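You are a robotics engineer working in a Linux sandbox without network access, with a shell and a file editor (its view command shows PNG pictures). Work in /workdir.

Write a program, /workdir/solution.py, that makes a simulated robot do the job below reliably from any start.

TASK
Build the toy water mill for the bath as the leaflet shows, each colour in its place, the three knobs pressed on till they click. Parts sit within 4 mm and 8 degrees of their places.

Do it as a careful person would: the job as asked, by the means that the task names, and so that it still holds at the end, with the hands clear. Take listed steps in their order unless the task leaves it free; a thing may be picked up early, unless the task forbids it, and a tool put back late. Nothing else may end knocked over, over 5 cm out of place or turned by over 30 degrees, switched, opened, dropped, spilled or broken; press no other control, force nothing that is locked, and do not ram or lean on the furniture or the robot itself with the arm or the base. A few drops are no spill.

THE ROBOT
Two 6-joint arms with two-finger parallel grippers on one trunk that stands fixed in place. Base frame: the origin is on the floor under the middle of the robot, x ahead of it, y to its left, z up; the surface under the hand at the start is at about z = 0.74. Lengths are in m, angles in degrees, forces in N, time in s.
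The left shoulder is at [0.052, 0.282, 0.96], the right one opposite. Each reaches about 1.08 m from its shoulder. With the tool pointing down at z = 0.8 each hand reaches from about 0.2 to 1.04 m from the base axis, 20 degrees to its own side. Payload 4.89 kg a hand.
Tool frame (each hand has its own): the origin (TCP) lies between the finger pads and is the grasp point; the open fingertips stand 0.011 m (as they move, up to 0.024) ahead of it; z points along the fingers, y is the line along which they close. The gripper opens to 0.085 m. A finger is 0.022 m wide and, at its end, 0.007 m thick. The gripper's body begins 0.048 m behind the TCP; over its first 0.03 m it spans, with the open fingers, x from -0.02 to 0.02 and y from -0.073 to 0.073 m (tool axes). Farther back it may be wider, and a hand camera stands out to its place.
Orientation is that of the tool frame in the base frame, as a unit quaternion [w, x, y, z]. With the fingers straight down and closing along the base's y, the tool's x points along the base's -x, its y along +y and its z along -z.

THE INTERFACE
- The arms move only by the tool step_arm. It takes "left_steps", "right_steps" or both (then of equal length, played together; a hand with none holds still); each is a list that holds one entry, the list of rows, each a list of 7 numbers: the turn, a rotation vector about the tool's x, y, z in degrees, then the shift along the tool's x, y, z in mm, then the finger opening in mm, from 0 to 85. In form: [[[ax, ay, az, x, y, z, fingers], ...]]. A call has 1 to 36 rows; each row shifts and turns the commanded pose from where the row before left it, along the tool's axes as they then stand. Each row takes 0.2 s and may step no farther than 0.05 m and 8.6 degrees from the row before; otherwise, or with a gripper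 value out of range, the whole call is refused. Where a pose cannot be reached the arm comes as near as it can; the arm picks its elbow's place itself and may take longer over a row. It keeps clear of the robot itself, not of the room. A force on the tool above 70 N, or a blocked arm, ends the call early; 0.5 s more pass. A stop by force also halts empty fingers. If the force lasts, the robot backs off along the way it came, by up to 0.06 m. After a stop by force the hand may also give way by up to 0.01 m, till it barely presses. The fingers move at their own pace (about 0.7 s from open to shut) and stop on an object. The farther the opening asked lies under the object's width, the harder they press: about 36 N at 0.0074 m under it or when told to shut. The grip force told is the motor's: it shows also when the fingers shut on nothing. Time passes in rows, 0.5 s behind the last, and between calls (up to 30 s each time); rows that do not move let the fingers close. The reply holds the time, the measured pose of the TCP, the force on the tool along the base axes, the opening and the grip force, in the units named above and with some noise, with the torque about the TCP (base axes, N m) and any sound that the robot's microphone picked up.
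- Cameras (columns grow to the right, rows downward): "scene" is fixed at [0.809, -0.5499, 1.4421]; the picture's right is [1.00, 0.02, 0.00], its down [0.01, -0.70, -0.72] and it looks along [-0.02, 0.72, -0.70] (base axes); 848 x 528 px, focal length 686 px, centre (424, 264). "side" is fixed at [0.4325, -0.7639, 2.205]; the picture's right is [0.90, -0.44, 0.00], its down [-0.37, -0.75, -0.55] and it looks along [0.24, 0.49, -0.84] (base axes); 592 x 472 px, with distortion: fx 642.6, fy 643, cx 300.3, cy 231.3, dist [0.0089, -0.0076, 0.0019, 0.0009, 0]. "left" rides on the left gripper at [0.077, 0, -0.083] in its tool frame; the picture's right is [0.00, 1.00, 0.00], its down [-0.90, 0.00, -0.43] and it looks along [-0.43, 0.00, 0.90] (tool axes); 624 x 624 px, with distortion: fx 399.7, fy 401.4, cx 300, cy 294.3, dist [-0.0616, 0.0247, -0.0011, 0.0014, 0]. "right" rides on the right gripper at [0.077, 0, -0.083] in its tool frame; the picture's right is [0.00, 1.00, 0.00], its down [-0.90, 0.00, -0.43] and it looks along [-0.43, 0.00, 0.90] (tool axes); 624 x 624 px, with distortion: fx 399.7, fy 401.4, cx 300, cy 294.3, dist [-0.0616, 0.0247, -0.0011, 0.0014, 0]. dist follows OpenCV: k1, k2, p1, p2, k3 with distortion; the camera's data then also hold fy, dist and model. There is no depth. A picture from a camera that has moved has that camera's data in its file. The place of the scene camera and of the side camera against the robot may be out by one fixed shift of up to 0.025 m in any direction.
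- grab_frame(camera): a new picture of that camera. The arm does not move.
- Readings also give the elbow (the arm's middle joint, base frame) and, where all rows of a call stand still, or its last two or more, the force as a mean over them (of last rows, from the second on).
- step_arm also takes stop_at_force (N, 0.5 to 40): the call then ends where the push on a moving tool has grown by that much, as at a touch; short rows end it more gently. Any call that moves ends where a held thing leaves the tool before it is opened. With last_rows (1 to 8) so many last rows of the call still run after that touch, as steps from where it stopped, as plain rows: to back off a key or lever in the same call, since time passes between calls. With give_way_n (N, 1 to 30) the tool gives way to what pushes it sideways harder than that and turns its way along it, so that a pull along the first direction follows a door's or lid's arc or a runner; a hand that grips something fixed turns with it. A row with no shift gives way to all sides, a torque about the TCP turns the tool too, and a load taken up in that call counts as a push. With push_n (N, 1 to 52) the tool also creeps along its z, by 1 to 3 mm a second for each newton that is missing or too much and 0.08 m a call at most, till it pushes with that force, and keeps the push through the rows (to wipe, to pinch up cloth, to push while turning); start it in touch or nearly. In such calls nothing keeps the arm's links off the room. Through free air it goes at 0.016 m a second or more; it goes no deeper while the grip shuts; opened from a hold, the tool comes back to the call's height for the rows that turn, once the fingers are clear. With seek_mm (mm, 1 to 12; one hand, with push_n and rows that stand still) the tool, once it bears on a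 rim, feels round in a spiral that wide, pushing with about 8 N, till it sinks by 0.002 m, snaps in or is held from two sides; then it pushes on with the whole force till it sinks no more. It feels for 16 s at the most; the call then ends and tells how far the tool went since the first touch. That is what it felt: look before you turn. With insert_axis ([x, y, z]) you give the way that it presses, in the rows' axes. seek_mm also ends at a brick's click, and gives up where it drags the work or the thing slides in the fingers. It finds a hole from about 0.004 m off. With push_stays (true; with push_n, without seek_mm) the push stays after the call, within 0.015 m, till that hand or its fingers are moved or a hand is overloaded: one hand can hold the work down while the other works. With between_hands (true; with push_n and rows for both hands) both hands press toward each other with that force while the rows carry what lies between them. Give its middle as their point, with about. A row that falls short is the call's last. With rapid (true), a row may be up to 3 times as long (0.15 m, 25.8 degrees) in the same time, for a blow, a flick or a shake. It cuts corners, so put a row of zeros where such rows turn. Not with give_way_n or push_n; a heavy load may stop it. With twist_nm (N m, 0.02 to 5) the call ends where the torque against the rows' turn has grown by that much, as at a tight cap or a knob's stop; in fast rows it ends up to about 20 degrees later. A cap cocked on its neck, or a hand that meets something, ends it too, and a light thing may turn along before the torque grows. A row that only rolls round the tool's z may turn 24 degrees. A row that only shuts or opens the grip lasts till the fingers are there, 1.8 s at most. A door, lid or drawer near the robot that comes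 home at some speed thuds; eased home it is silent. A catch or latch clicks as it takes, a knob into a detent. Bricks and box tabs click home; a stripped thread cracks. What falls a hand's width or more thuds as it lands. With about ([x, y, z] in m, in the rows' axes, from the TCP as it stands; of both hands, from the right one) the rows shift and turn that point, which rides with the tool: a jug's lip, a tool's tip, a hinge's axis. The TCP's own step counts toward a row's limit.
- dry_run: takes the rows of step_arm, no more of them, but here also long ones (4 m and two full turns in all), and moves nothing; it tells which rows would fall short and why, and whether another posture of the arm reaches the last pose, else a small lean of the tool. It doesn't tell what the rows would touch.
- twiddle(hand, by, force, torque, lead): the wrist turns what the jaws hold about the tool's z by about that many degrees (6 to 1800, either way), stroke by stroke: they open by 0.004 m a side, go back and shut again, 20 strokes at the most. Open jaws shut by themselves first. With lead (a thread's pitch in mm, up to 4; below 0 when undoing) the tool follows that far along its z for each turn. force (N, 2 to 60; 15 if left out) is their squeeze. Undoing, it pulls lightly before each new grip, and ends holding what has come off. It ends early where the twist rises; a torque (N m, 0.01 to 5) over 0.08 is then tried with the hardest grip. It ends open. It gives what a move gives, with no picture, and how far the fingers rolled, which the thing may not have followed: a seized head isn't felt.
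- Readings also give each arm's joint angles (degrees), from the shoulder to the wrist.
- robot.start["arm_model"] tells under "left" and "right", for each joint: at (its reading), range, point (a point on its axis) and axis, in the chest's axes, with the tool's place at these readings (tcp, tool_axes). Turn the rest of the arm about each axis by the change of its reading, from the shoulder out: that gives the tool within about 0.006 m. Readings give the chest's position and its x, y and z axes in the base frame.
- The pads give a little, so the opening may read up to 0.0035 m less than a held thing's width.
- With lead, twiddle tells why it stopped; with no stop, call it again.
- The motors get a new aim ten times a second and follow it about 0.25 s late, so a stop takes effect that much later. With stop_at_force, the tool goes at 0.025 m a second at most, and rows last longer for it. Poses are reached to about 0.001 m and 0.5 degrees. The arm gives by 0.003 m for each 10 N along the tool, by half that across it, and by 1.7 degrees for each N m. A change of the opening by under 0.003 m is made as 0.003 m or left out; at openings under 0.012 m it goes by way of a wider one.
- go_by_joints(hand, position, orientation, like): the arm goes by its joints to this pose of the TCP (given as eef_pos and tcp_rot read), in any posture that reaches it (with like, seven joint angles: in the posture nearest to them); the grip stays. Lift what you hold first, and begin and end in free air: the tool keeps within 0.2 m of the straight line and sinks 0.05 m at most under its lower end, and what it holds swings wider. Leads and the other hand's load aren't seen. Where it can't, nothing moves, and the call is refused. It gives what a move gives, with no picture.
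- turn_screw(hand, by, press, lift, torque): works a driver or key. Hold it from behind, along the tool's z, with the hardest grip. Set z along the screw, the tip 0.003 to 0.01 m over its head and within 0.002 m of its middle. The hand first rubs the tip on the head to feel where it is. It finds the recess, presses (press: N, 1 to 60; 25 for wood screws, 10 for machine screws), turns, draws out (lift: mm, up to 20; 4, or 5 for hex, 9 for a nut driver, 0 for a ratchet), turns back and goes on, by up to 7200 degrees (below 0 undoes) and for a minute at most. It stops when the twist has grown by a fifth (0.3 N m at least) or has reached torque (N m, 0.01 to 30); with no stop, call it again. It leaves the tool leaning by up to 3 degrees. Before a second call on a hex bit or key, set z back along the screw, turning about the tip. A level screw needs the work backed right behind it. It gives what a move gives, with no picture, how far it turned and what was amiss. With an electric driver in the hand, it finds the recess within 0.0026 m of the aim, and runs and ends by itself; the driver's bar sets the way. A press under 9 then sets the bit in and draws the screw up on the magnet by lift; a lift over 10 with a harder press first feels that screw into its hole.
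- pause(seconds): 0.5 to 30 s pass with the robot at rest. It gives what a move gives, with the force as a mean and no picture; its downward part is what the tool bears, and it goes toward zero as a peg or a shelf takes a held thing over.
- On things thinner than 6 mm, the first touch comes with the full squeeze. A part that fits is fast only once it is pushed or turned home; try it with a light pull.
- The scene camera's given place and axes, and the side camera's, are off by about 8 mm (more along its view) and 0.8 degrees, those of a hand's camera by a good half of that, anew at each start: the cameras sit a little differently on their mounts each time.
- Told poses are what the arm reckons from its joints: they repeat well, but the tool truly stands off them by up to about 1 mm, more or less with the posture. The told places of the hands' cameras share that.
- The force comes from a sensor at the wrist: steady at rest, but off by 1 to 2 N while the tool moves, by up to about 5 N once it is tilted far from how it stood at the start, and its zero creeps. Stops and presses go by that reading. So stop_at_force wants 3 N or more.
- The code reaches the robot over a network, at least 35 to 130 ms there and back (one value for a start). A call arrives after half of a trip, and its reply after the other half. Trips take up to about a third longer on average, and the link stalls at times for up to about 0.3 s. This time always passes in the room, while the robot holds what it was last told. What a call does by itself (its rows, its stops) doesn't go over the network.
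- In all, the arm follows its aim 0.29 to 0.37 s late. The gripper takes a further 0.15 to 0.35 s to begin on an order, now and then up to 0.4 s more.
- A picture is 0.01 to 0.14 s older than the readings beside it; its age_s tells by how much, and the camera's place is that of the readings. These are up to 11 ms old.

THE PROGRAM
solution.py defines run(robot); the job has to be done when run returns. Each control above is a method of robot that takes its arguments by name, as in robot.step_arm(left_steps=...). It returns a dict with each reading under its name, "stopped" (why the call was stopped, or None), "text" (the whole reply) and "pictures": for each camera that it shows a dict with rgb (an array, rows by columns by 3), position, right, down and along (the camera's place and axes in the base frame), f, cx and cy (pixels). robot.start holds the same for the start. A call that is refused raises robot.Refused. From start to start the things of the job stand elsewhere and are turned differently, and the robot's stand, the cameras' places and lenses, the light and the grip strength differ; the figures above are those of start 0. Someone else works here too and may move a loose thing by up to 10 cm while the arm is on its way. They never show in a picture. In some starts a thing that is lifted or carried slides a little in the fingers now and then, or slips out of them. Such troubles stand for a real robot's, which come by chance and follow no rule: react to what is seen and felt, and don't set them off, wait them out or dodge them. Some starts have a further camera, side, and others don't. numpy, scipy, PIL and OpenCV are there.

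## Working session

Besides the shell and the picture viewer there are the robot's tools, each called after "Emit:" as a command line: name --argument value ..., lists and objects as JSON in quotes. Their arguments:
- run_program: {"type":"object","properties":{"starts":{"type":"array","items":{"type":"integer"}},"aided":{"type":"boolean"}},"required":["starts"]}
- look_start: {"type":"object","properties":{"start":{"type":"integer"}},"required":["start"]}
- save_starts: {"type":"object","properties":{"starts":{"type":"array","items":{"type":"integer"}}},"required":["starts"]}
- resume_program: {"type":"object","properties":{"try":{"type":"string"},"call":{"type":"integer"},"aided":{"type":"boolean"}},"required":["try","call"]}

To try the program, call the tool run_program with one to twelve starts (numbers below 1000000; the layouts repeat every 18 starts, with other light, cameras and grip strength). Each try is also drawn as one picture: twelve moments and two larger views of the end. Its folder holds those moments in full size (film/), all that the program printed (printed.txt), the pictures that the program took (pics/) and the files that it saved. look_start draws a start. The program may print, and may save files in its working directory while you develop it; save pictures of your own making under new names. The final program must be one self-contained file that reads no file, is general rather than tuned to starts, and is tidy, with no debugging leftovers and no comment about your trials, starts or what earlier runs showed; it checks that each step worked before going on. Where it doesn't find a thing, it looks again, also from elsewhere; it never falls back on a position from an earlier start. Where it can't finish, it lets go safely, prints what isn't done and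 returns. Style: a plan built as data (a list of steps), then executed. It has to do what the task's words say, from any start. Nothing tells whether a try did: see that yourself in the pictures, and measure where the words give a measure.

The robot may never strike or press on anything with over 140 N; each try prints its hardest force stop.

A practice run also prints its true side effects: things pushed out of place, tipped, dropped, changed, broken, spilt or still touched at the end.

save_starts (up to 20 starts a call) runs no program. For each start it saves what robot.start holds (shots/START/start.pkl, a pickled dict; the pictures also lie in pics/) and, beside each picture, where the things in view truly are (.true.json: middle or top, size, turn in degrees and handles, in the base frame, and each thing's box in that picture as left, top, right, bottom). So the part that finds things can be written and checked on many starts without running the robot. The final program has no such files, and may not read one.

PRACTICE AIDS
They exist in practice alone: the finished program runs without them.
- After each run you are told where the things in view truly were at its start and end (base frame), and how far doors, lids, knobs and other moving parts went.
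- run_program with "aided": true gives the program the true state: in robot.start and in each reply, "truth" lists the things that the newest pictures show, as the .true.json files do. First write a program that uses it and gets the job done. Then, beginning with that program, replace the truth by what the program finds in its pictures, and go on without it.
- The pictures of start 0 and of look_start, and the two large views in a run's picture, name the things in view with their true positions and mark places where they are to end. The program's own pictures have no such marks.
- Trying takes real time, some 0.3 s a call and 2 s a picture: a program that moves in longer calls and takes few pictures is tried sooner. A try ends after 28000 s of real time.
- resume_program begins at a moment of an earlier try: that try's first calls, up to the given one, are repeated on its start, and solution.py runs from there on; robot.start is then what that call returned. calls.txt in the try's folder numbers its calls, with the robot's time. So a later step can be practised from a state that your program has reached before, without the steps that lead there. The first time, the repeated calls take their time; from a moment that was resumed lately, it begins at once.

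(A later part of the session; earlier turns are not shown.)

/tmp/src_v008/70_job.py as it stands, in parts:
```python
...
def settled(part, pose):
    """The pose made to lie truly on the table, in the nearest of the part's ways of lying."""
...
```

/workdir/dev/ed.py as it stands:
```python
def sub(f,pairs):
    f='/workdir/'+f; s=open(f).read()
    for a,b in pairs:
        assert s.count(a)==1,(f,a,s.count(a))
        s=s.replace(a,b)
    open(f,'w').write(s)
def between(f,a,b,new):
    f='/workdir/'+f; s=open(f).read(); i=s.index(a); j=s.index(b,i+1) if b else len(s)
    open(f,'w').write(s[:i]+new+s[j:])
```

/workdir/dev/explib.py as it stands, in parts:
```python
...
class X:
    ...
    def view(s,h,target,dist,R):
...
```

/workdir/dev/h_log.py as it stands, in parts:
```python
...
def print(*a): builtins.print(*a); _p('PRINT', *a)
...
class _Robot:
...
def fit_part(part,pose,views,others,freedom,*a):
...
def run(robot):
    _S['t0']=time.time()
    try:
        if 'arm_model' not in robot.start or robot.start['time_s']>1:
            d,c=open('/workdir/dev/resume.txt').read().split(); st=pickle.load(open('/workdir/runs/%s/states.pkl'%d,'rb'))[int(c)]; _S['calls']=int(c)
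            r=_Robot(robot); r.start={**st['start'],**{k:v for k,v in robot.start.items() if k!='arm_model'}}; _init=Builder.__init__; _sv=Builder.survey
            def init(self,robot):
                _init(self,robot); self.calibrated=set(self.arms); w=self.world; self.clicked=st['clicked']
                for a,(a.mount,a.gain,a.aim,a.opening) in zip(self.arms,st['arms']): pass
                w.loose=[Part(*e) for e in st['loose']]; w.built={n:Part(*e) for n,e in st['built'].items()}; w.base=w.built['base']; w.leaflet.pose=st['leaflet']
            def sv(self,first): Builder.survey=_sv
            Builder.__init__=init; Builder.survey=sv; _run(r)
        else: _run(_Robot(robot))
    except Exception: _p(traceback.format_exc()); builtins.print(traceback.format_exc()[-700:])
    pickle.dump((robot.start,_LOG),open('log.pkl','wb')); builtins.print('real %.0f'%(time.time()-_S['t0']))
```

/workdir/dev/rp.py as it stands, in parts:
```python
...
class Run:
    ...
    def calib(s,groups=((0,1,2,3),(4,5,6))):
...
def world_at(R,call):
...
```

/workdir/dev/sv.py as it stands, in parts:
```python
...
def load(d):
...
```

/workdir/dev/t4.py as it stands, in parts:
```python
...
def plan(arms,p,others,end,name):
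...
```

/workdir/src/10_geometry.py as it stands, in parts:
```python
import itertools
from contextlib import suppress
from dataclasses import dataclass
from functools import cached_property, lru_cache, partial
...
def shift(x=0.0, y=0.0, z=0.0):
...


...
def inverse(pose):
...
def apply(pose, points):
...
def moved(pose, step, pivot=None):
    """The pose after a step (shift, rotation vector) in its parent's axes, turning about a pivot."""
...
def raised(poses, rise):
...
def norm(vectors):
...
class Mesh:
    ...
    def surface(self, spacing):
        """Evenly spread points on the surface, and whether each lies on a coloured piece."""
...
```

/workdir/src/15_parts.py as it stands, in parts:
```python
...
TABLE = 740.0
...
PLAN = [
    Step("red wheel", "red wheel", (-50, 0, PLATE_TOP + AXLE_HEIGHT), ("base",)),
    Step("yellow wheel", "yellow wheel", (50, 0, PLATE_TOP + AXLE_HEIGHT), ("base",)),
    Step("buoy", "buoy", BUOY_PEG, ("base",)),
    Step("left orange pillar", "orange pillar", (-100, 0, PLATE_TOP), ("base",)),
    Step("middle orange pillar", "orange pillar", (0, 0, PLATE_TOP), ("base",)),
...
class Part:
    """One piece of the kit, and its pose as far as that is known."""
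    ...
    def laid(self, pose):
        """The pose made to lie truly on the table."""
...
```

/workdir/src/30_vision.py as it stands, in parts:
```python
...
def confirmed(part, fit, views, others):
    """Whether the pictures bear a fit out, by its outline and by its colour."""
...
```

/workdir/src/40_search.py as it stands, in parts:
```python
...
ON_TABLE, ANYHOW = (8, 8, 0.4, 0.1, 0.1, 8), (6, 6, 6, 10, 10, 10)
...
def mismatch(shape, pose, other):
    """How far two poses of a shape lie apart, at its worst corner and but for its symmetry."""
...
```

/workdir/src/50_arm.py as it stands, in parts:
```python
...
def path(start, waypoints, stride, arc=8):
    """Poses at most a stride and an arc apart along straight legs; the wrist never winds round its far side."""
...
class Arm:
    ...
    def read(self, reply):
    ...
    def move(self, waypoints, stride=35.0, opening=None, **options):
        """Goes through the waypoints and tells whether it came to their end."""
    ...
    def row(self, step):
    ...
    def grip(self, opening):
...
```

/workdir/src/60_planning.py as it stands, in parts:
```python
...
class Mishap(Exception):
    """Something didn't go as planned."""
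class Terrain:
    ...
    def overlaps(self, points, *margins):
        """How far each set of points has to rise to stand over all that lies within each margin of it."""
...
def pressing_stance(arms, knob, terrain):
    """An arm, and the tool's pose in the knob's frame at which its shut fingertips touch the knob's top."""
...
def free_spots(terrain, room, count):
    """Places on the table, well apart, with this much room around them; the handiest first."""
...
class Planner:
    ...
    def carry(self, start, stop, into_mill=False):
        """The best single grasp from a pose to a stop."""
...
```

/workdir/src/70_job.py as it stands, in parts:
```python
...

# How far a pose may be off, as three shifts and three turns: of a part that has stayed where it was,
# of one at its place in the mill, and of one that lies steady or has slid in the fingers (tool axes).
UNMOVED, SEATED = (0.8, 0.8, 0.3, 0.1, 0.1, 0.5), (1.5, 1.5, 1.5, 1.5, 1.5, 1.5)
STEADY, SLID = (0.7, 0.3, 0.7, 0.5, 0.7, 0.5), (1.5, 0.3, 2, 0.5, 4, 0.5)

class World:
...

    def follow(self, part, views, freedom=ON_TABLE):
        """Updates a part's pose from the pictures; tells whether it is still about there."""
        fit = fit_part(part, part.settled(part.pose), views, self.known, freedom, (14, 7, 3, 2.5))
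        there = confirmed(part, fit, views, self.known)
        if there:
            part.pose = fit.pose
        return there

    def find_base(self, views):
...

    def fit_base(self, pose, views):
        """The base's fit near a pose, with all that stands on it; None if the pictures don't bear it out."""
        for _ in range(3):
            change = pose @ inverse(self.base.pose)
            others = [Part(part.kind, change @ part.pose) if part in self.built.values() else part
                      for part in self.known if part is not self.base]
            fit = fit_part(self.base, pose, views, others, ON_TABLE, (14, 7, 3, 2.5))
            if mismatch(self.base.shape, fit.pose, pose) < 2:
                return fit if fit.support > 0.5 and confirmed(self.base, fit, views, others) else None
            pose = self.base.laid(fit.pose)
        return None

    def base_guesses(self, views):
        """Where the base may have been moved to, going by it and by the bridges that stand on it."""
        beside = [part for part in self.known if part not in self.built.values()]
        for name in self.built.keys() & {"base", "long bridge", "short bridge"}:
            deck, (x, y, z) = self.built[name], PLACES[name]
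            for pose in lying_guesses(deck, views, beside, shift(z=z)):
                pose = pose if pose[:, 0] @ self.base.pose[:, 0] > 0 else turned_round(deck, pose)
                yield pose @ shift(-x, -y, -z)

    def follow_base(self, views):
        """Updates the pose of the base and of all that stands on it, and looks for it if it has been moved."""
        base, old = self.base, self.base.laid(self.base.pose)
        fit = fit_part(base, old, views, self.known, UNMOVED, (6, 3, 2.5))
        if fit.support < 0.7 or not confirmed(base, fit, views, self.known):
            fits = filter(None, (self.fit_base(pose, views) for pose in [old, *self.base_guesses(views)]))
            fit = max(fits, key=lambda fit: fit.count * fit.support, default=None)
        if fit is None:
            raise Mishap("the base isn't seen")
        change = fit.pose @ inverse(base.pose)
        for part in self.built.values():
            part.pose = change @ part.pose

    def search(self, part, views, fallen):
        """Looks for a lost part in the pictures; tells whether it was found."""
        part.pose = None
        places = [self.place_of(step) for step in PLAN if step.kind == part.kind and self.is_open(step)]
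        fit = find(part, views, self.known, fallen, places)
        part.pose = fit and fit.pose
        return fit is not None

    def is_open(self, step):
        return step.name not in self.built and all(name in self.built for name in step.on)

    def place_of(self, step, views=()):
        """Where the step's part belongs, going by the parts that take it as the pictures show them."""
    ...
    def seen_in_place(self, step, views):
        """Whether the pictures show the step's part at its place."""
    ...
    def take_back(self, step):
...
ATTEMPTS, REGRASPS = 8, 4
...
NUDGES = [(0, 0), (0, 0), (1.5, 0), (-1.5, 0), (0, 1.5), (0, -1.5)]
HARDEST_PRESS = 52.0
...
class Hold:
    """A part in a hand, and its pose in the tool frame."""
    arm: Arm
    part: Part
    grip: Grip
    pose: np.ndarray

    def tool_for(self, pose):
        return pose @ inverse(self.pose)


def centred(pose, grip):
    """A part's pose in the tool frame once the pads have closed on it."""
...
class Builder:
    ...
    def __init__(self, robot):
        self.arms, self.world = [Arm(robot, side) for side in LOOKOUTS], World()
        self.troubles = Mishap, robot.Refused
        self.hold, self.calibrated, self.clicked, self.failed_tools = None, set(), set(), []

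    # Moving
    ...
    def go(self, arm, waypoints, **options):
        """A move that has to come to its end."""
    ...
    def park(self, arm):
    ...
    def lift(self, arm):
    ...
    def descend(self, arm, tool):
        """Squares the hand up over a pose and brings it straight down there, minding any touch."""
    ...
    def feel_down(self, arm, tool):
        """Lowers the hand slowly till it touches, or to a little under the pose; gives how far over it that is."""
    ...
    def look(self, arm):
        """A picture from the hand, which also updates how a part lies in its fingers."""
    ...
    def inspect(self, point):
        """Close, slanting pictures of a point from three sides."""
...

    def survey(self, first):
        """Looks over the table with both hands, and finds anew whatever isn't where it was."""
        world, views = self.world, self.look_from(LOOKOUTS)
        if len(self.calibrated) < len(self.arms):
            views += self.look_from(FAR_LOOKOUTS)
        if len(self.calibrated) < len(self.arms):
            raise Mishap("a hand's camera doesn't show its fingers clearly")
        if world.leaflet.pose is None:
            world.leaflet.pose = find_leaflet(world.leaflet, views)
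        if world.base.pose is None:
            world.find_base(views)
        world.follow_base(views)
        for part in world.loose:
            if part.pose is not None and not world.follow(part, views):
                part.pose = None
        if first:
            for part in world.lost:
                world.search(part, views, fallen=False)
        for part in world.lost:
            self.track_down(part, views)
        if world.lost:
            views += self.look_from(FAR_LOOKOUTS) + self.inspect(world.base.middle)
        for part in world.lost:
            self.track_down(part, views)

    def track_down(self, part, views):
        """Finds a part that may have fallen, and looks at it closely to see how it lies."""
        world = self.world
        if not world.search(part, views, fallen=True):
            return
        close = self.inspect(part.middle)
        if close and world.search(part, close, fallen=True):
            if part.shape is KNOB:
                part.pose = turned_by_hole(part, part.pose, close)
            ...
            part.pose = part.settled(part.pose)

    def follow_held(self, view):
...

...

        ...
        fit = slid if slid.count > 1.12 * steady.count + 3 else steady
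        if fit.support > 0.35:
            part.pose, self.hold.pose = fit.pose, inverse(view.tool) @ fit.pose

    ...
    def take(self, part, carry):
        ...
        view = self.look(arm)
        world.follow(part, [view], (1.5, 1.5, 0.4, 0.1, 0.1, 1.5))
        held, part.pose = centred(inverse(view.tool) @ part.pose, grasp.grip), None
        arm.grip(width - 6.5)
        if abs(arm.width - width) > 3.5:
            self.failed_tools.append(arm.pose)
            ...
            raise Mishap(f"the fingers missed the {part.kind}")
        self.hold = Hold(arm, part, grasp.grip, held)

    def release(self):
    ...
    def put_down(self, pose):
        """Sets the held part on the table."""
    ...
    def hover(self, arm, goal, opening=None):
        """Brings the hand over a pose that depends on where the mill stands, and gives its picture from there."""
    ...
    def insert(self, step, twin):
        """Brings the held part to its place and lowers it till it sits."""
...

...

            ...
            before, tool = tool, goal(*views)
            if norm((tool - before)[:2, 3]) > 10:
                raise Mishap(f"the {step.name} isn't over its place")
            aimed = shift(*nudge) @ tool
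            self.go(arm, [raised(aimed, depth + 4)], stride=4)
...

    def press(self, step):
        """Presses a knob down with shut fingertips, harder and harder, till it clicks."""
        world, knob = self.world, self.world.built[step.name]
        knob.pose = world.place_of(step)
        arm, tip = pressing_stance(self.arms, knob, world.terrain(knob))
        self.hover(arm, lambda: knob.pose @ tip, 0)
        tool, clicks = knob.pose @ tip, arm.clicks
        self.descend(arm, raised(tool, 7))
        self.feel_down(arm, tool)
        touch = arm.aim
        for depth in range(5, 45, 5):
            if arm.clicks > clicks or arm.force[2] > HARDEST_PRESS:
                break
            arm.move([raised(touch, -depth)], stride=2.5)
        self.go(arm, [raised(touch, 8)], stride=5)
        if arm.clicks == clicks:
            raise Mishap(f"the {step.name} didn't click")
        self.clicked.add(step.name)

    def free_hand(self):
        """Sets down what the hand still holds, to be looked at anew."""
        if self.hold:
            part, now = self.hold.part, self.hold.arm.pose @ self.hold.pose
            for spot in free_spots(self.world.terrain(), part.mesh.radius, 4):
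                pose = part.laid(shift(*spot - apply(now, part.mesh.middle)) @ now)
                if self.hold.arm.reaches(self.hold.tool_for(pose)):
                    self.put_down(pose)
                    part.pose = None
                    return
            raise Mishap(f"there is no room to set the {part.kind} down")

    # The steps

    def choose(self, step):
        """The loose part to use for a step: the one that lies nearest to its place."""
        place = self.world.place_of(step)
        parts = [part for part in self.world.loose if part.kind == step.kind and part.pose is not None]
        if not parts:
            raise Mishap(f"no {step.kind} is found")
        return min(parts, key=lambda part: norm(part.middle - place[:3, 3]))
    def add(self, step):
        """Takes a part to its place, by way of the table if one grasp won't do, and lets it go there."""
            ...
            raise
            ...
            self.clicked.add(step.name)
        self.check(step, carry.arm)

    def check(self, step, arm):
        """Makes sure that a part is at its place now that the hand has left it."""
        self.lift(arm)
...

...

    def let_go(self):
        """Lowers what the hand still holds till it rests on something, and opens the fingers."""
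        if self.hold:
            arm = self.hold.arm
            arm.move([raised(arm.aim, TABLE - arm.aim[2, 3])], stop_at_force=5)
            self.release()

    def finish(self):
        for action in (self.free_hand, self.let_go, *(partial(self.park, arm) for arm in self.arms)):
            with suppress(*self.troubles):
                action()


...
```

```bash
cd /workdir; cat dev/build.py; cat > /tmp/e7.py <<'E'
import sys; sys.path.insert(0,'/workdir/dev')
from ed import *
J='src/70_job.py'
between(J,'    def fit_base(self, pose, views):','    def base_guesses(self, views):','''    def fit_base(self, pose, views):
        """The base's fit near a pose, with all that stands on it; None unless the pictures pin it down there."""
        for _ in range(3):
            change = pose @ inverse(self.base.pose)
            others = [Part(part.kind, change @ part.pose) if part in self.built.values() else part
                      for part in self.known if part is not self.base]
            fit = fit_part(self.base, pose, views, others, ON_TABLE, (14, 7, 3, 2.5))
            if mismatch(self.base.shape, fit.pose, pose) < 2:
                return fit if fit.spread[:2].max() < 1 and confirmed(self.base, fit, views, others) else None
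            pose = self.base.laid(fit.pose)
        return None

''')
between(J,'    def follow_base(self, views):','    def search(self, part, views, fallen):','''    def follow_base(self, views):
        """Updates the pose of the base and of all that stands on it, and looks for it if it has been moved."""
        base, old = self.base, self.base.laid(self.base.pose)
        fit = fit_part(base, old, views, self.known, UNMOVED, (6, 3, 2.5))
        if fit.support < 0.7:
            fits = filter(None, (self.fit_base(pose, views) for pose in [old, *self.base_guesses(views)]))
            elsewhere = max(fits, key=lambda fit: fit.count, default=None)
            if elsewhere and elsewhere.count > 1.3 * fit.count and elsewhere.support > 1.2 * fit.support:
                fit = elsewhere
            elif not self.mill_shows(views):
                raise Mishap("the mill isn't where it was")
        change = fit.pose @ inverse(base.pose)
        for part in self.built.values():
            part.pose = change @ part.pose

    def mill_shows(self, views):
        """Whether the pictures show as much of the mill's outlines as they should."""
        fits = [fit_part(part, part.pose, views, self.known, UNMOVED, (4, 2.5)) for part in self.built.values()]
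        return sum(fit.count for fit in fits) + 6 > 0.35 * sum(fit.expected for fit in fits)

''')
sub(J,[('''    """A part in a hand, and its pose in the tool frame."""
    arm: Arm
    part: Part
    grip: Grip
    pose: np.ndarray
''','''    """A part in a hand: its pose in the tool frame, where it was taken, and whether the camera shows it so."""
    arm: Arm
    part: Part
    grip: Grip
    pose: np.ndarray
    origin: np.ndarray
    seen: bool = True
'''),
('''        if fit.support > 0.35:
            part.pose, self.hold.pose''','''        self.hold.seen = fit.support > 0.38 or fit.expected < 25
        if self.hold.seen:
            part.pose, self.hold.pose'''),
('''        world.follow(part, [view], (1.5, 1.5, 0.4, 0.1, 0.1, 1.5))
        held, part.pose = centred(inverse(view.tool) @ part.pose, grasp.grip), None
        arm.grip(width - 6.5)
''','''        fit, part.pose = fit_part(part, part.settled(part.pose), [view], world.known, BETWEEN_FINGERS), None
        if fit.support < 0.3 and fit.expected > 20:
            raise Mishap(f"the {part.kind} isn't between the fingers")
        arm.grip(width - 6.5)
'''),
('''        self.hold = Hold(arm, part, grasp.grip, held)
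''','''        self.hold = Hold(arm, part, grasp.grip, centred(inverse(view.tool) @ fit.pose, grasp.grip), fit.pose)
'''),
('''            if norm((tool - before)[:2, 3]) > 10:
                raise Mishap(f"the {step.name} isn't over its place")
''','''            if not hold.seen or norm((tool - before)[:2, 3]) > 10:
                raise Mishap(f"the {step.name} isn't seen over its place")
'''),
('''# How far a pose may be off, as three shifts and three turns: of a part that has stayed where it was,
# of one at its place in the mill, and of one that lies steady or has slid in the fingers (tool axes).
UNMOVED, SEATED = (0.8, 0.8, 0.3, 0.1, 0.1, 0.5), (1.5, 1.5, 1.5, 1.5, 1.5, 1.5)
''','''# How far a pose may be off, as three shifts and three turns: of a part that has stayed where it was, of one at its
# place in the mill, of one about to be gripped, and of one that lies steady or has slid in the fingers (tool axes).
UNMOVED, SEATED = (0.8, 0.8, 0.3, 0.1, 0.1, 0.5), (1.5, 1.5, 1.5, 1.5, 1.5, 1.5)
BETWEEN_FINGERS = (1.5, 1.5, 0.4, 0.1, 0.1, 1.5)
'''),
('''    def follow(self, part, views, freedom=ON_TABLE):''','''    def follow(self, part, views):'''),
('''views, self.known, freedom, (14, 7, 3, 2.5))
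        there''','''views, self.known, ON_TABLE, (14, 7, 3, 2.5))
        there'''),
('''    def survey(self, first):
''','''    def survey(self):
'''),
('''        if world.base.pose is None:
            world.find_base(views)
        world.follow_base(views)
''','''        first = world.base.pose is None
        if first:
            world.find_base(views)
        world.follow_base(views)
        self.verify([step for step in PLAN if step.name in world.built], views)
'''),
('''    def track_down(self, part, views):''','''    def verify(self, steps, views):
        """Takes back the steps whose parts aren't seen at their places, neither in these pictures nor from close by."""
        world = self.world
        for step in steps:
            if not world.is_borne(step) or not (world.seen_in_place(step, views) or world.seen_in_place(
                    step, self.inspect(world.built[step.name].middle))):
                world.take_back(step)
                self.clicked.discard(step.name)

    def track_down(self, part, views):'''),
('''        return step.name not in self.built and all(name in self.built for name in step.on)
''','''        return step.name not in self.built and self.is_borne(step)

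    def is_borne(self, step):
        return all(name in self.built for name in step.on)
'''),
])
between(J,'    def press(self, step):','    # The steps','''    def press(self, step):
        """Presses a knob down with shut fingertips till it clicks."""
        world, knob = self.world, self.world.built[step.name]
        knob.pose = world.place_of(step)
        arm, tip = pressing_stance(self.arms, knob, world.terrain(knob))
        self.hover(arm, lambda: knob.pose @ tip, 0)
        for nudge in NUDGES[1:]:
            if self.bear_down(arm, shift(*nudge) @ knob.pose @ tip):
                self.clicked.add(step.name)
                return
        raise Mishap(f"the {step.name} didn't click")

    def bear_down(self, arm, tool):
        """Touches down at a pose, pushes harder and harder, and lets up; tells whether a click was heard."""
        clicks = arm.clicks
        self.descend(arm, raised(tool, 7))
        self.feel_down(arm, tool)
        touch = arm.aim
        for depth in range(5, 45, 5):
            if arm.clicks > clicks or arm.force[2] > HARDEST_PRESS:
                break
            arm.move([raised(touch, -depth)], stride=2.5)
        self.go(arm, [raised(touch, 8)], stride=5)
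        return arm.clicks > clicks

    def free_hand(self):
        """Sets down what the hand still holds, if it can be where it was taken, to be looked at anew."""
        hold, terrain = self.hold, self.world.terrain()
        part, spots = hold.part, free_spots(terrain, hold.part.mesh.radius, 4)
        middle = apply(hold.origin, part.mesh.middle)
        for pose in [hold.origin] + [part.laid(shift(*spot - middle) @ hold.origin) for spot in spots]:
            if self.hold and terrain.overlaps(apply(pose, part.mesh.surface(4)[0]), 0)[0] < 5:
                with suppress(Mishap):
                    self.put_down(pose)
        part.pose = None
        if self.hold:
            raise Mishap(f"there is no room to set the {part.kind} down")

''')
between(J,'    def check(self, step, arm):','    def let_go(self):','''    def check(self, steps, arm):
        """Makes sure that the steps' parts are at their places now that the hand has left them."""
        self.lift(arm)
        views = [self.look(arm)]
        self.world.follow_base(views)
        self.verify(steps, views)
        for step in steps:
            if step.name not in self.world.built:
                raise Mishap(f"the {step.name} isn't seen at its place")

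    def is_done(self, step):
        return step.name in self.world.built and (not step.clicks or step.name in self.clicked)

    def perform(self, step):
        if step.name not in self.world.built:
            self.add(step)
        if not self.is_done(step):
            self.press(step)

    def next_step(self):
        """The first step that isn't done; None if there is none, or if it has failed too often."""
        step = next((step for step in PLAN if not self.is_done(step)), None)
        return step if self.failures[step] < ATTEMPTS else None

    def build(self):
        """Works through the plan. After any trouble, and at the end, it looks everything over."""
        in_doubt = True
        while self.next_step():
            try:
                if self.hold:
                    self.free_hand()
                if in_doubt:
                    self.survey()
                in_doubt = False
                self.perform(self.next_step())
                if not self.next_step():
                    in_doubt = True
                    self.verify(PLAN, self.inspect(self.world.built["long bridge"].middle))
            except self.troubles as trouble:
                print(f"Trouble: {trouble}")
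                self.failures[self.next_step()] += 1
                in_doubt = True

''')
sub(J,[("self.check(step, carry.arm)","self.check(step, carry.arm)"),
('''    def check(self, steps, arm):
        """Makes sure that the steps' parts are at their places now that the hand has left them."""''','''    def check(self, step, arm):
        """Makes sure that a part is at its place now that the hand has left it."""'''),
('''        self.verify(steps, views)
        for step in steps:
            if step.name not in self.world.built:
                raise Mishap(f"the {step.name} isn't seen at its place")
''','''        self.verify([step], views)
        if step.name not in self.world.built:
            raise Mishap(f"the {step.name} isn't seen at its place")
'''),
('''        self.hold, self.calibrated, self.clicked, self.failed_tools = None, set(), set(), []
''','''        self.hold, self.calibrated, self.clicked = None, set(), set()
        self.failed_tools, self.failures = [], Counter()
'''),
('''        for action in (self.free_hand, self.let_go, *(partial(self.park, arm) for arm in self.arms)):
            with suppress(*self.troubles):
                action()
''','''        for action in (self.free_hand, self.let_go):
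            with suppress(*self.troubles):
                if self.hold:
                    action()
        for arm in self.arms:
            with suppress(*self.troubles):
                self.park(arm)
'''),
('''        if self.hold:
            arm = self.hold.arm
            arm.move([raised(arm.aim, TABLE - arm.aim[2, 3])], stop_at_force=5)
            self.release()
''','''        arm = self.hold.arm
        arm.move([raised(arm.aim, TABLE - arm.aim[2, 3])], stop_at_force=5)
        self.release()
''')])
sub('src/10_geometry.py',[("import itertools\n","import itertools\nfrom collections import Counter\n")])
sub('dev/h_log.py',[("def sv(self,first):","def sv(self):")])
E
python3 /tmp/e7.py; cd dev; cat > m4.py <<'E'
from rp import *
import re
# verify on survey views
for run in sys.argv[1:]:
    R=Run(run).calib(); st=pickle.load(open(R.dir+'/states.pkl','rb')); L=open(R.dir+'/out.txt').read().split('\n'); done=0
    for k,l in enumerate(L):
        if l.startswith('SURVEY') and k>5 and done<3:
            pics=[int(m.split('pic ')[1].split()[0]) for m in L[k:k+40] if 'LOOK' in m][:7]; V=[R.V[i] for i in pics]
            c=[c for c in sorted(st) if c>=R.at[pics[-1]]]
            if not c: continue
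            w=world_at(R,c[0]); row=[]; done+=1; t=time.time()
            for step in PLAN:
                if step.name in w.built:
                    ok=w.seen_in_place(step,V); p=w.built[step.name]; f=fit_part(p,p.pose,V,w.known,SEATED,(2.5,))
                    row.append('%s%s %d/%d %.1f'%('' if ok else '!!',step.name[:9],f.count,f.expected,norm(p.middle-apply(w.place_of(step),p.mesh.middle))))
            print(run,pics[0],'%.0fs'%(time.time()-t),'; '.join(row))
E
python3 m4.py 011_start12 011_start10 010_start1
```

```text
"""python3 dev/build.py [harness.py]: joins src/*.py (and a harness) into solution.py"""
import glob, sys, os
os.chdir('/workdir')
s=''.join(open(f).read() for f in sorted(glob.glob('src/*.py')))
for f in sys.argv[1:]: s+='\n\n'+open(f).read()
compile(s,'solution.py','exec'); open('solution.py','w').write(s); print(s.count('\n'),'lines')
011_start12 66 3s red wheel 57/84 0.9; yellow wh 45/49 1.3; buoy 129/148 1.7; left oran 115/135 1.0; middle or 126/144 1.2; purple pi 70/78 1.7; long brid 356/521 1.5; pink whee 112/127 1.1; spinner 25/31 2.1; small fun 62/69 1.0; red knob 94/117 2.9
011_start12 86 3s red wheel 61/81 1.6; yellow wh 51/55 1.3; buoy 133/154 1.6; left oran 80/92 0.7; middle or 102/125 3.2; purple pi 80/90 1.7; long brid 306/437 1.7; pink whee 103/123 1.1; spinner 30/34 1.9; small fun 58/68 1.1; red knob 94/120 2.5; left gree 202/212 1.4; middle gr 224/238 1.5
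011_start12 115 3s red wheel 60/75 1.0; yellow wh 52/56 1.5; buoy 126/151 1.8; left oran 82/89 0.9; middle or 85/89 1.5; purple pi 88/91 1.6; long brid 298/449 2.2; pink whee 71/83 1.6; spinner 27/33 1.7; small fun 63/67 0.9; red knob 98/127 2.1; left gree 103/115 1.2; middle gr 115/119 1.1; short bri 332/392 1.7; left whit 27/27 0.9; middle wh 31/35 0.8
011_start10 34 1s red wheel 107/123 1.6; yellow wh 89/93 2.0; buoy 129/129 0.6; left oran 255/265 1.3; middle or 209/211 1.3
011_start10 87 2s !!red wheel 25/62 0.7; yellow wh 54/58 2.6; buoy 125/126 1.4; !!left oran 6/85 0.3; middle or 70/79 2.7; purple pi 70/74 1.3; long brid 407/456 2.3; pink whee 116/131 1.0; spinner 57/65 2.1; !!small fun 11/109 0.7; red knob 90/92 2.2; !!left gree 44/251 0.8; middle gr 197/207 1.5
011_start10 105 2s !!red wheel 26/57 0.7; yellow wh 49/53 2.4; buoy 122/123 1.4; !!left oran 19/78 0.3; middle or 71/79 2.6; purple pi 71/76 1.5; long brid 447/466 1.9; pink whee 126/139 1.1; spinner 52/57 1.0; !!small fun 8/103 0.5; red knob 85/89 1.2; !!left gree 97/247 0.8; middle gr 200/210 1.2
010_start1 78 3s red wheel 56/64 1.8; yellow wh 62/65 1.8; buoy 125/126 1.1; left oran 92/95 0.5; middle or 85/87 0.2; purple pi 89/95 1.1; long brid 450/457 0.6; pink whee 101/108 1.5; spinner 31/33 0.7; small fun 67/70 1.4; red knob 100/108 0.9; left gree 227/244 1.0; middle gr 195/201 0.5
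```

```bash
cd /workdir; ls; wc -l src/*.py; ls runs; cat dev/build.py
```

```text
dev
pics
runs
shots
solution.py
src
start0
view
  192 src/10_geometry.py
  244 src/15_parts.py
   72 src/20_hand.py
  244 src/30_vision.py
  205 src/40_search.py
  140 src/50_arm.py
  250 src/60_planning.py
  587 src/70_job.py
 1934 total
002_start0
003_start0
004_start0
005_start0
006_start1
006_start2
006_start3
006_start4
006_start5
006_start6
007_start1
008_start1
009_start1
009_start2
009_start3
010_start1
010_start2
010_start7
010_start8
011_start10
011_start11
011_start12
011_start2
011_start4
011_start5
011_start6
011_start9
"""python3 dev/build.py [harness.py]: joins src/*.py (and a harness) into solution.py"""
import glob, sys, os
os.chdir('/workdir')
s=''.join(open(f).read() for f in sorted(glob.glob('src/*.py')))
for f in sys.argv[1:]: s+='\n\n'+open(f).read()
compile(s,'solution.py','exec'); open('solution.py','w').write(s); print(s.count('\n'),'lines')
```

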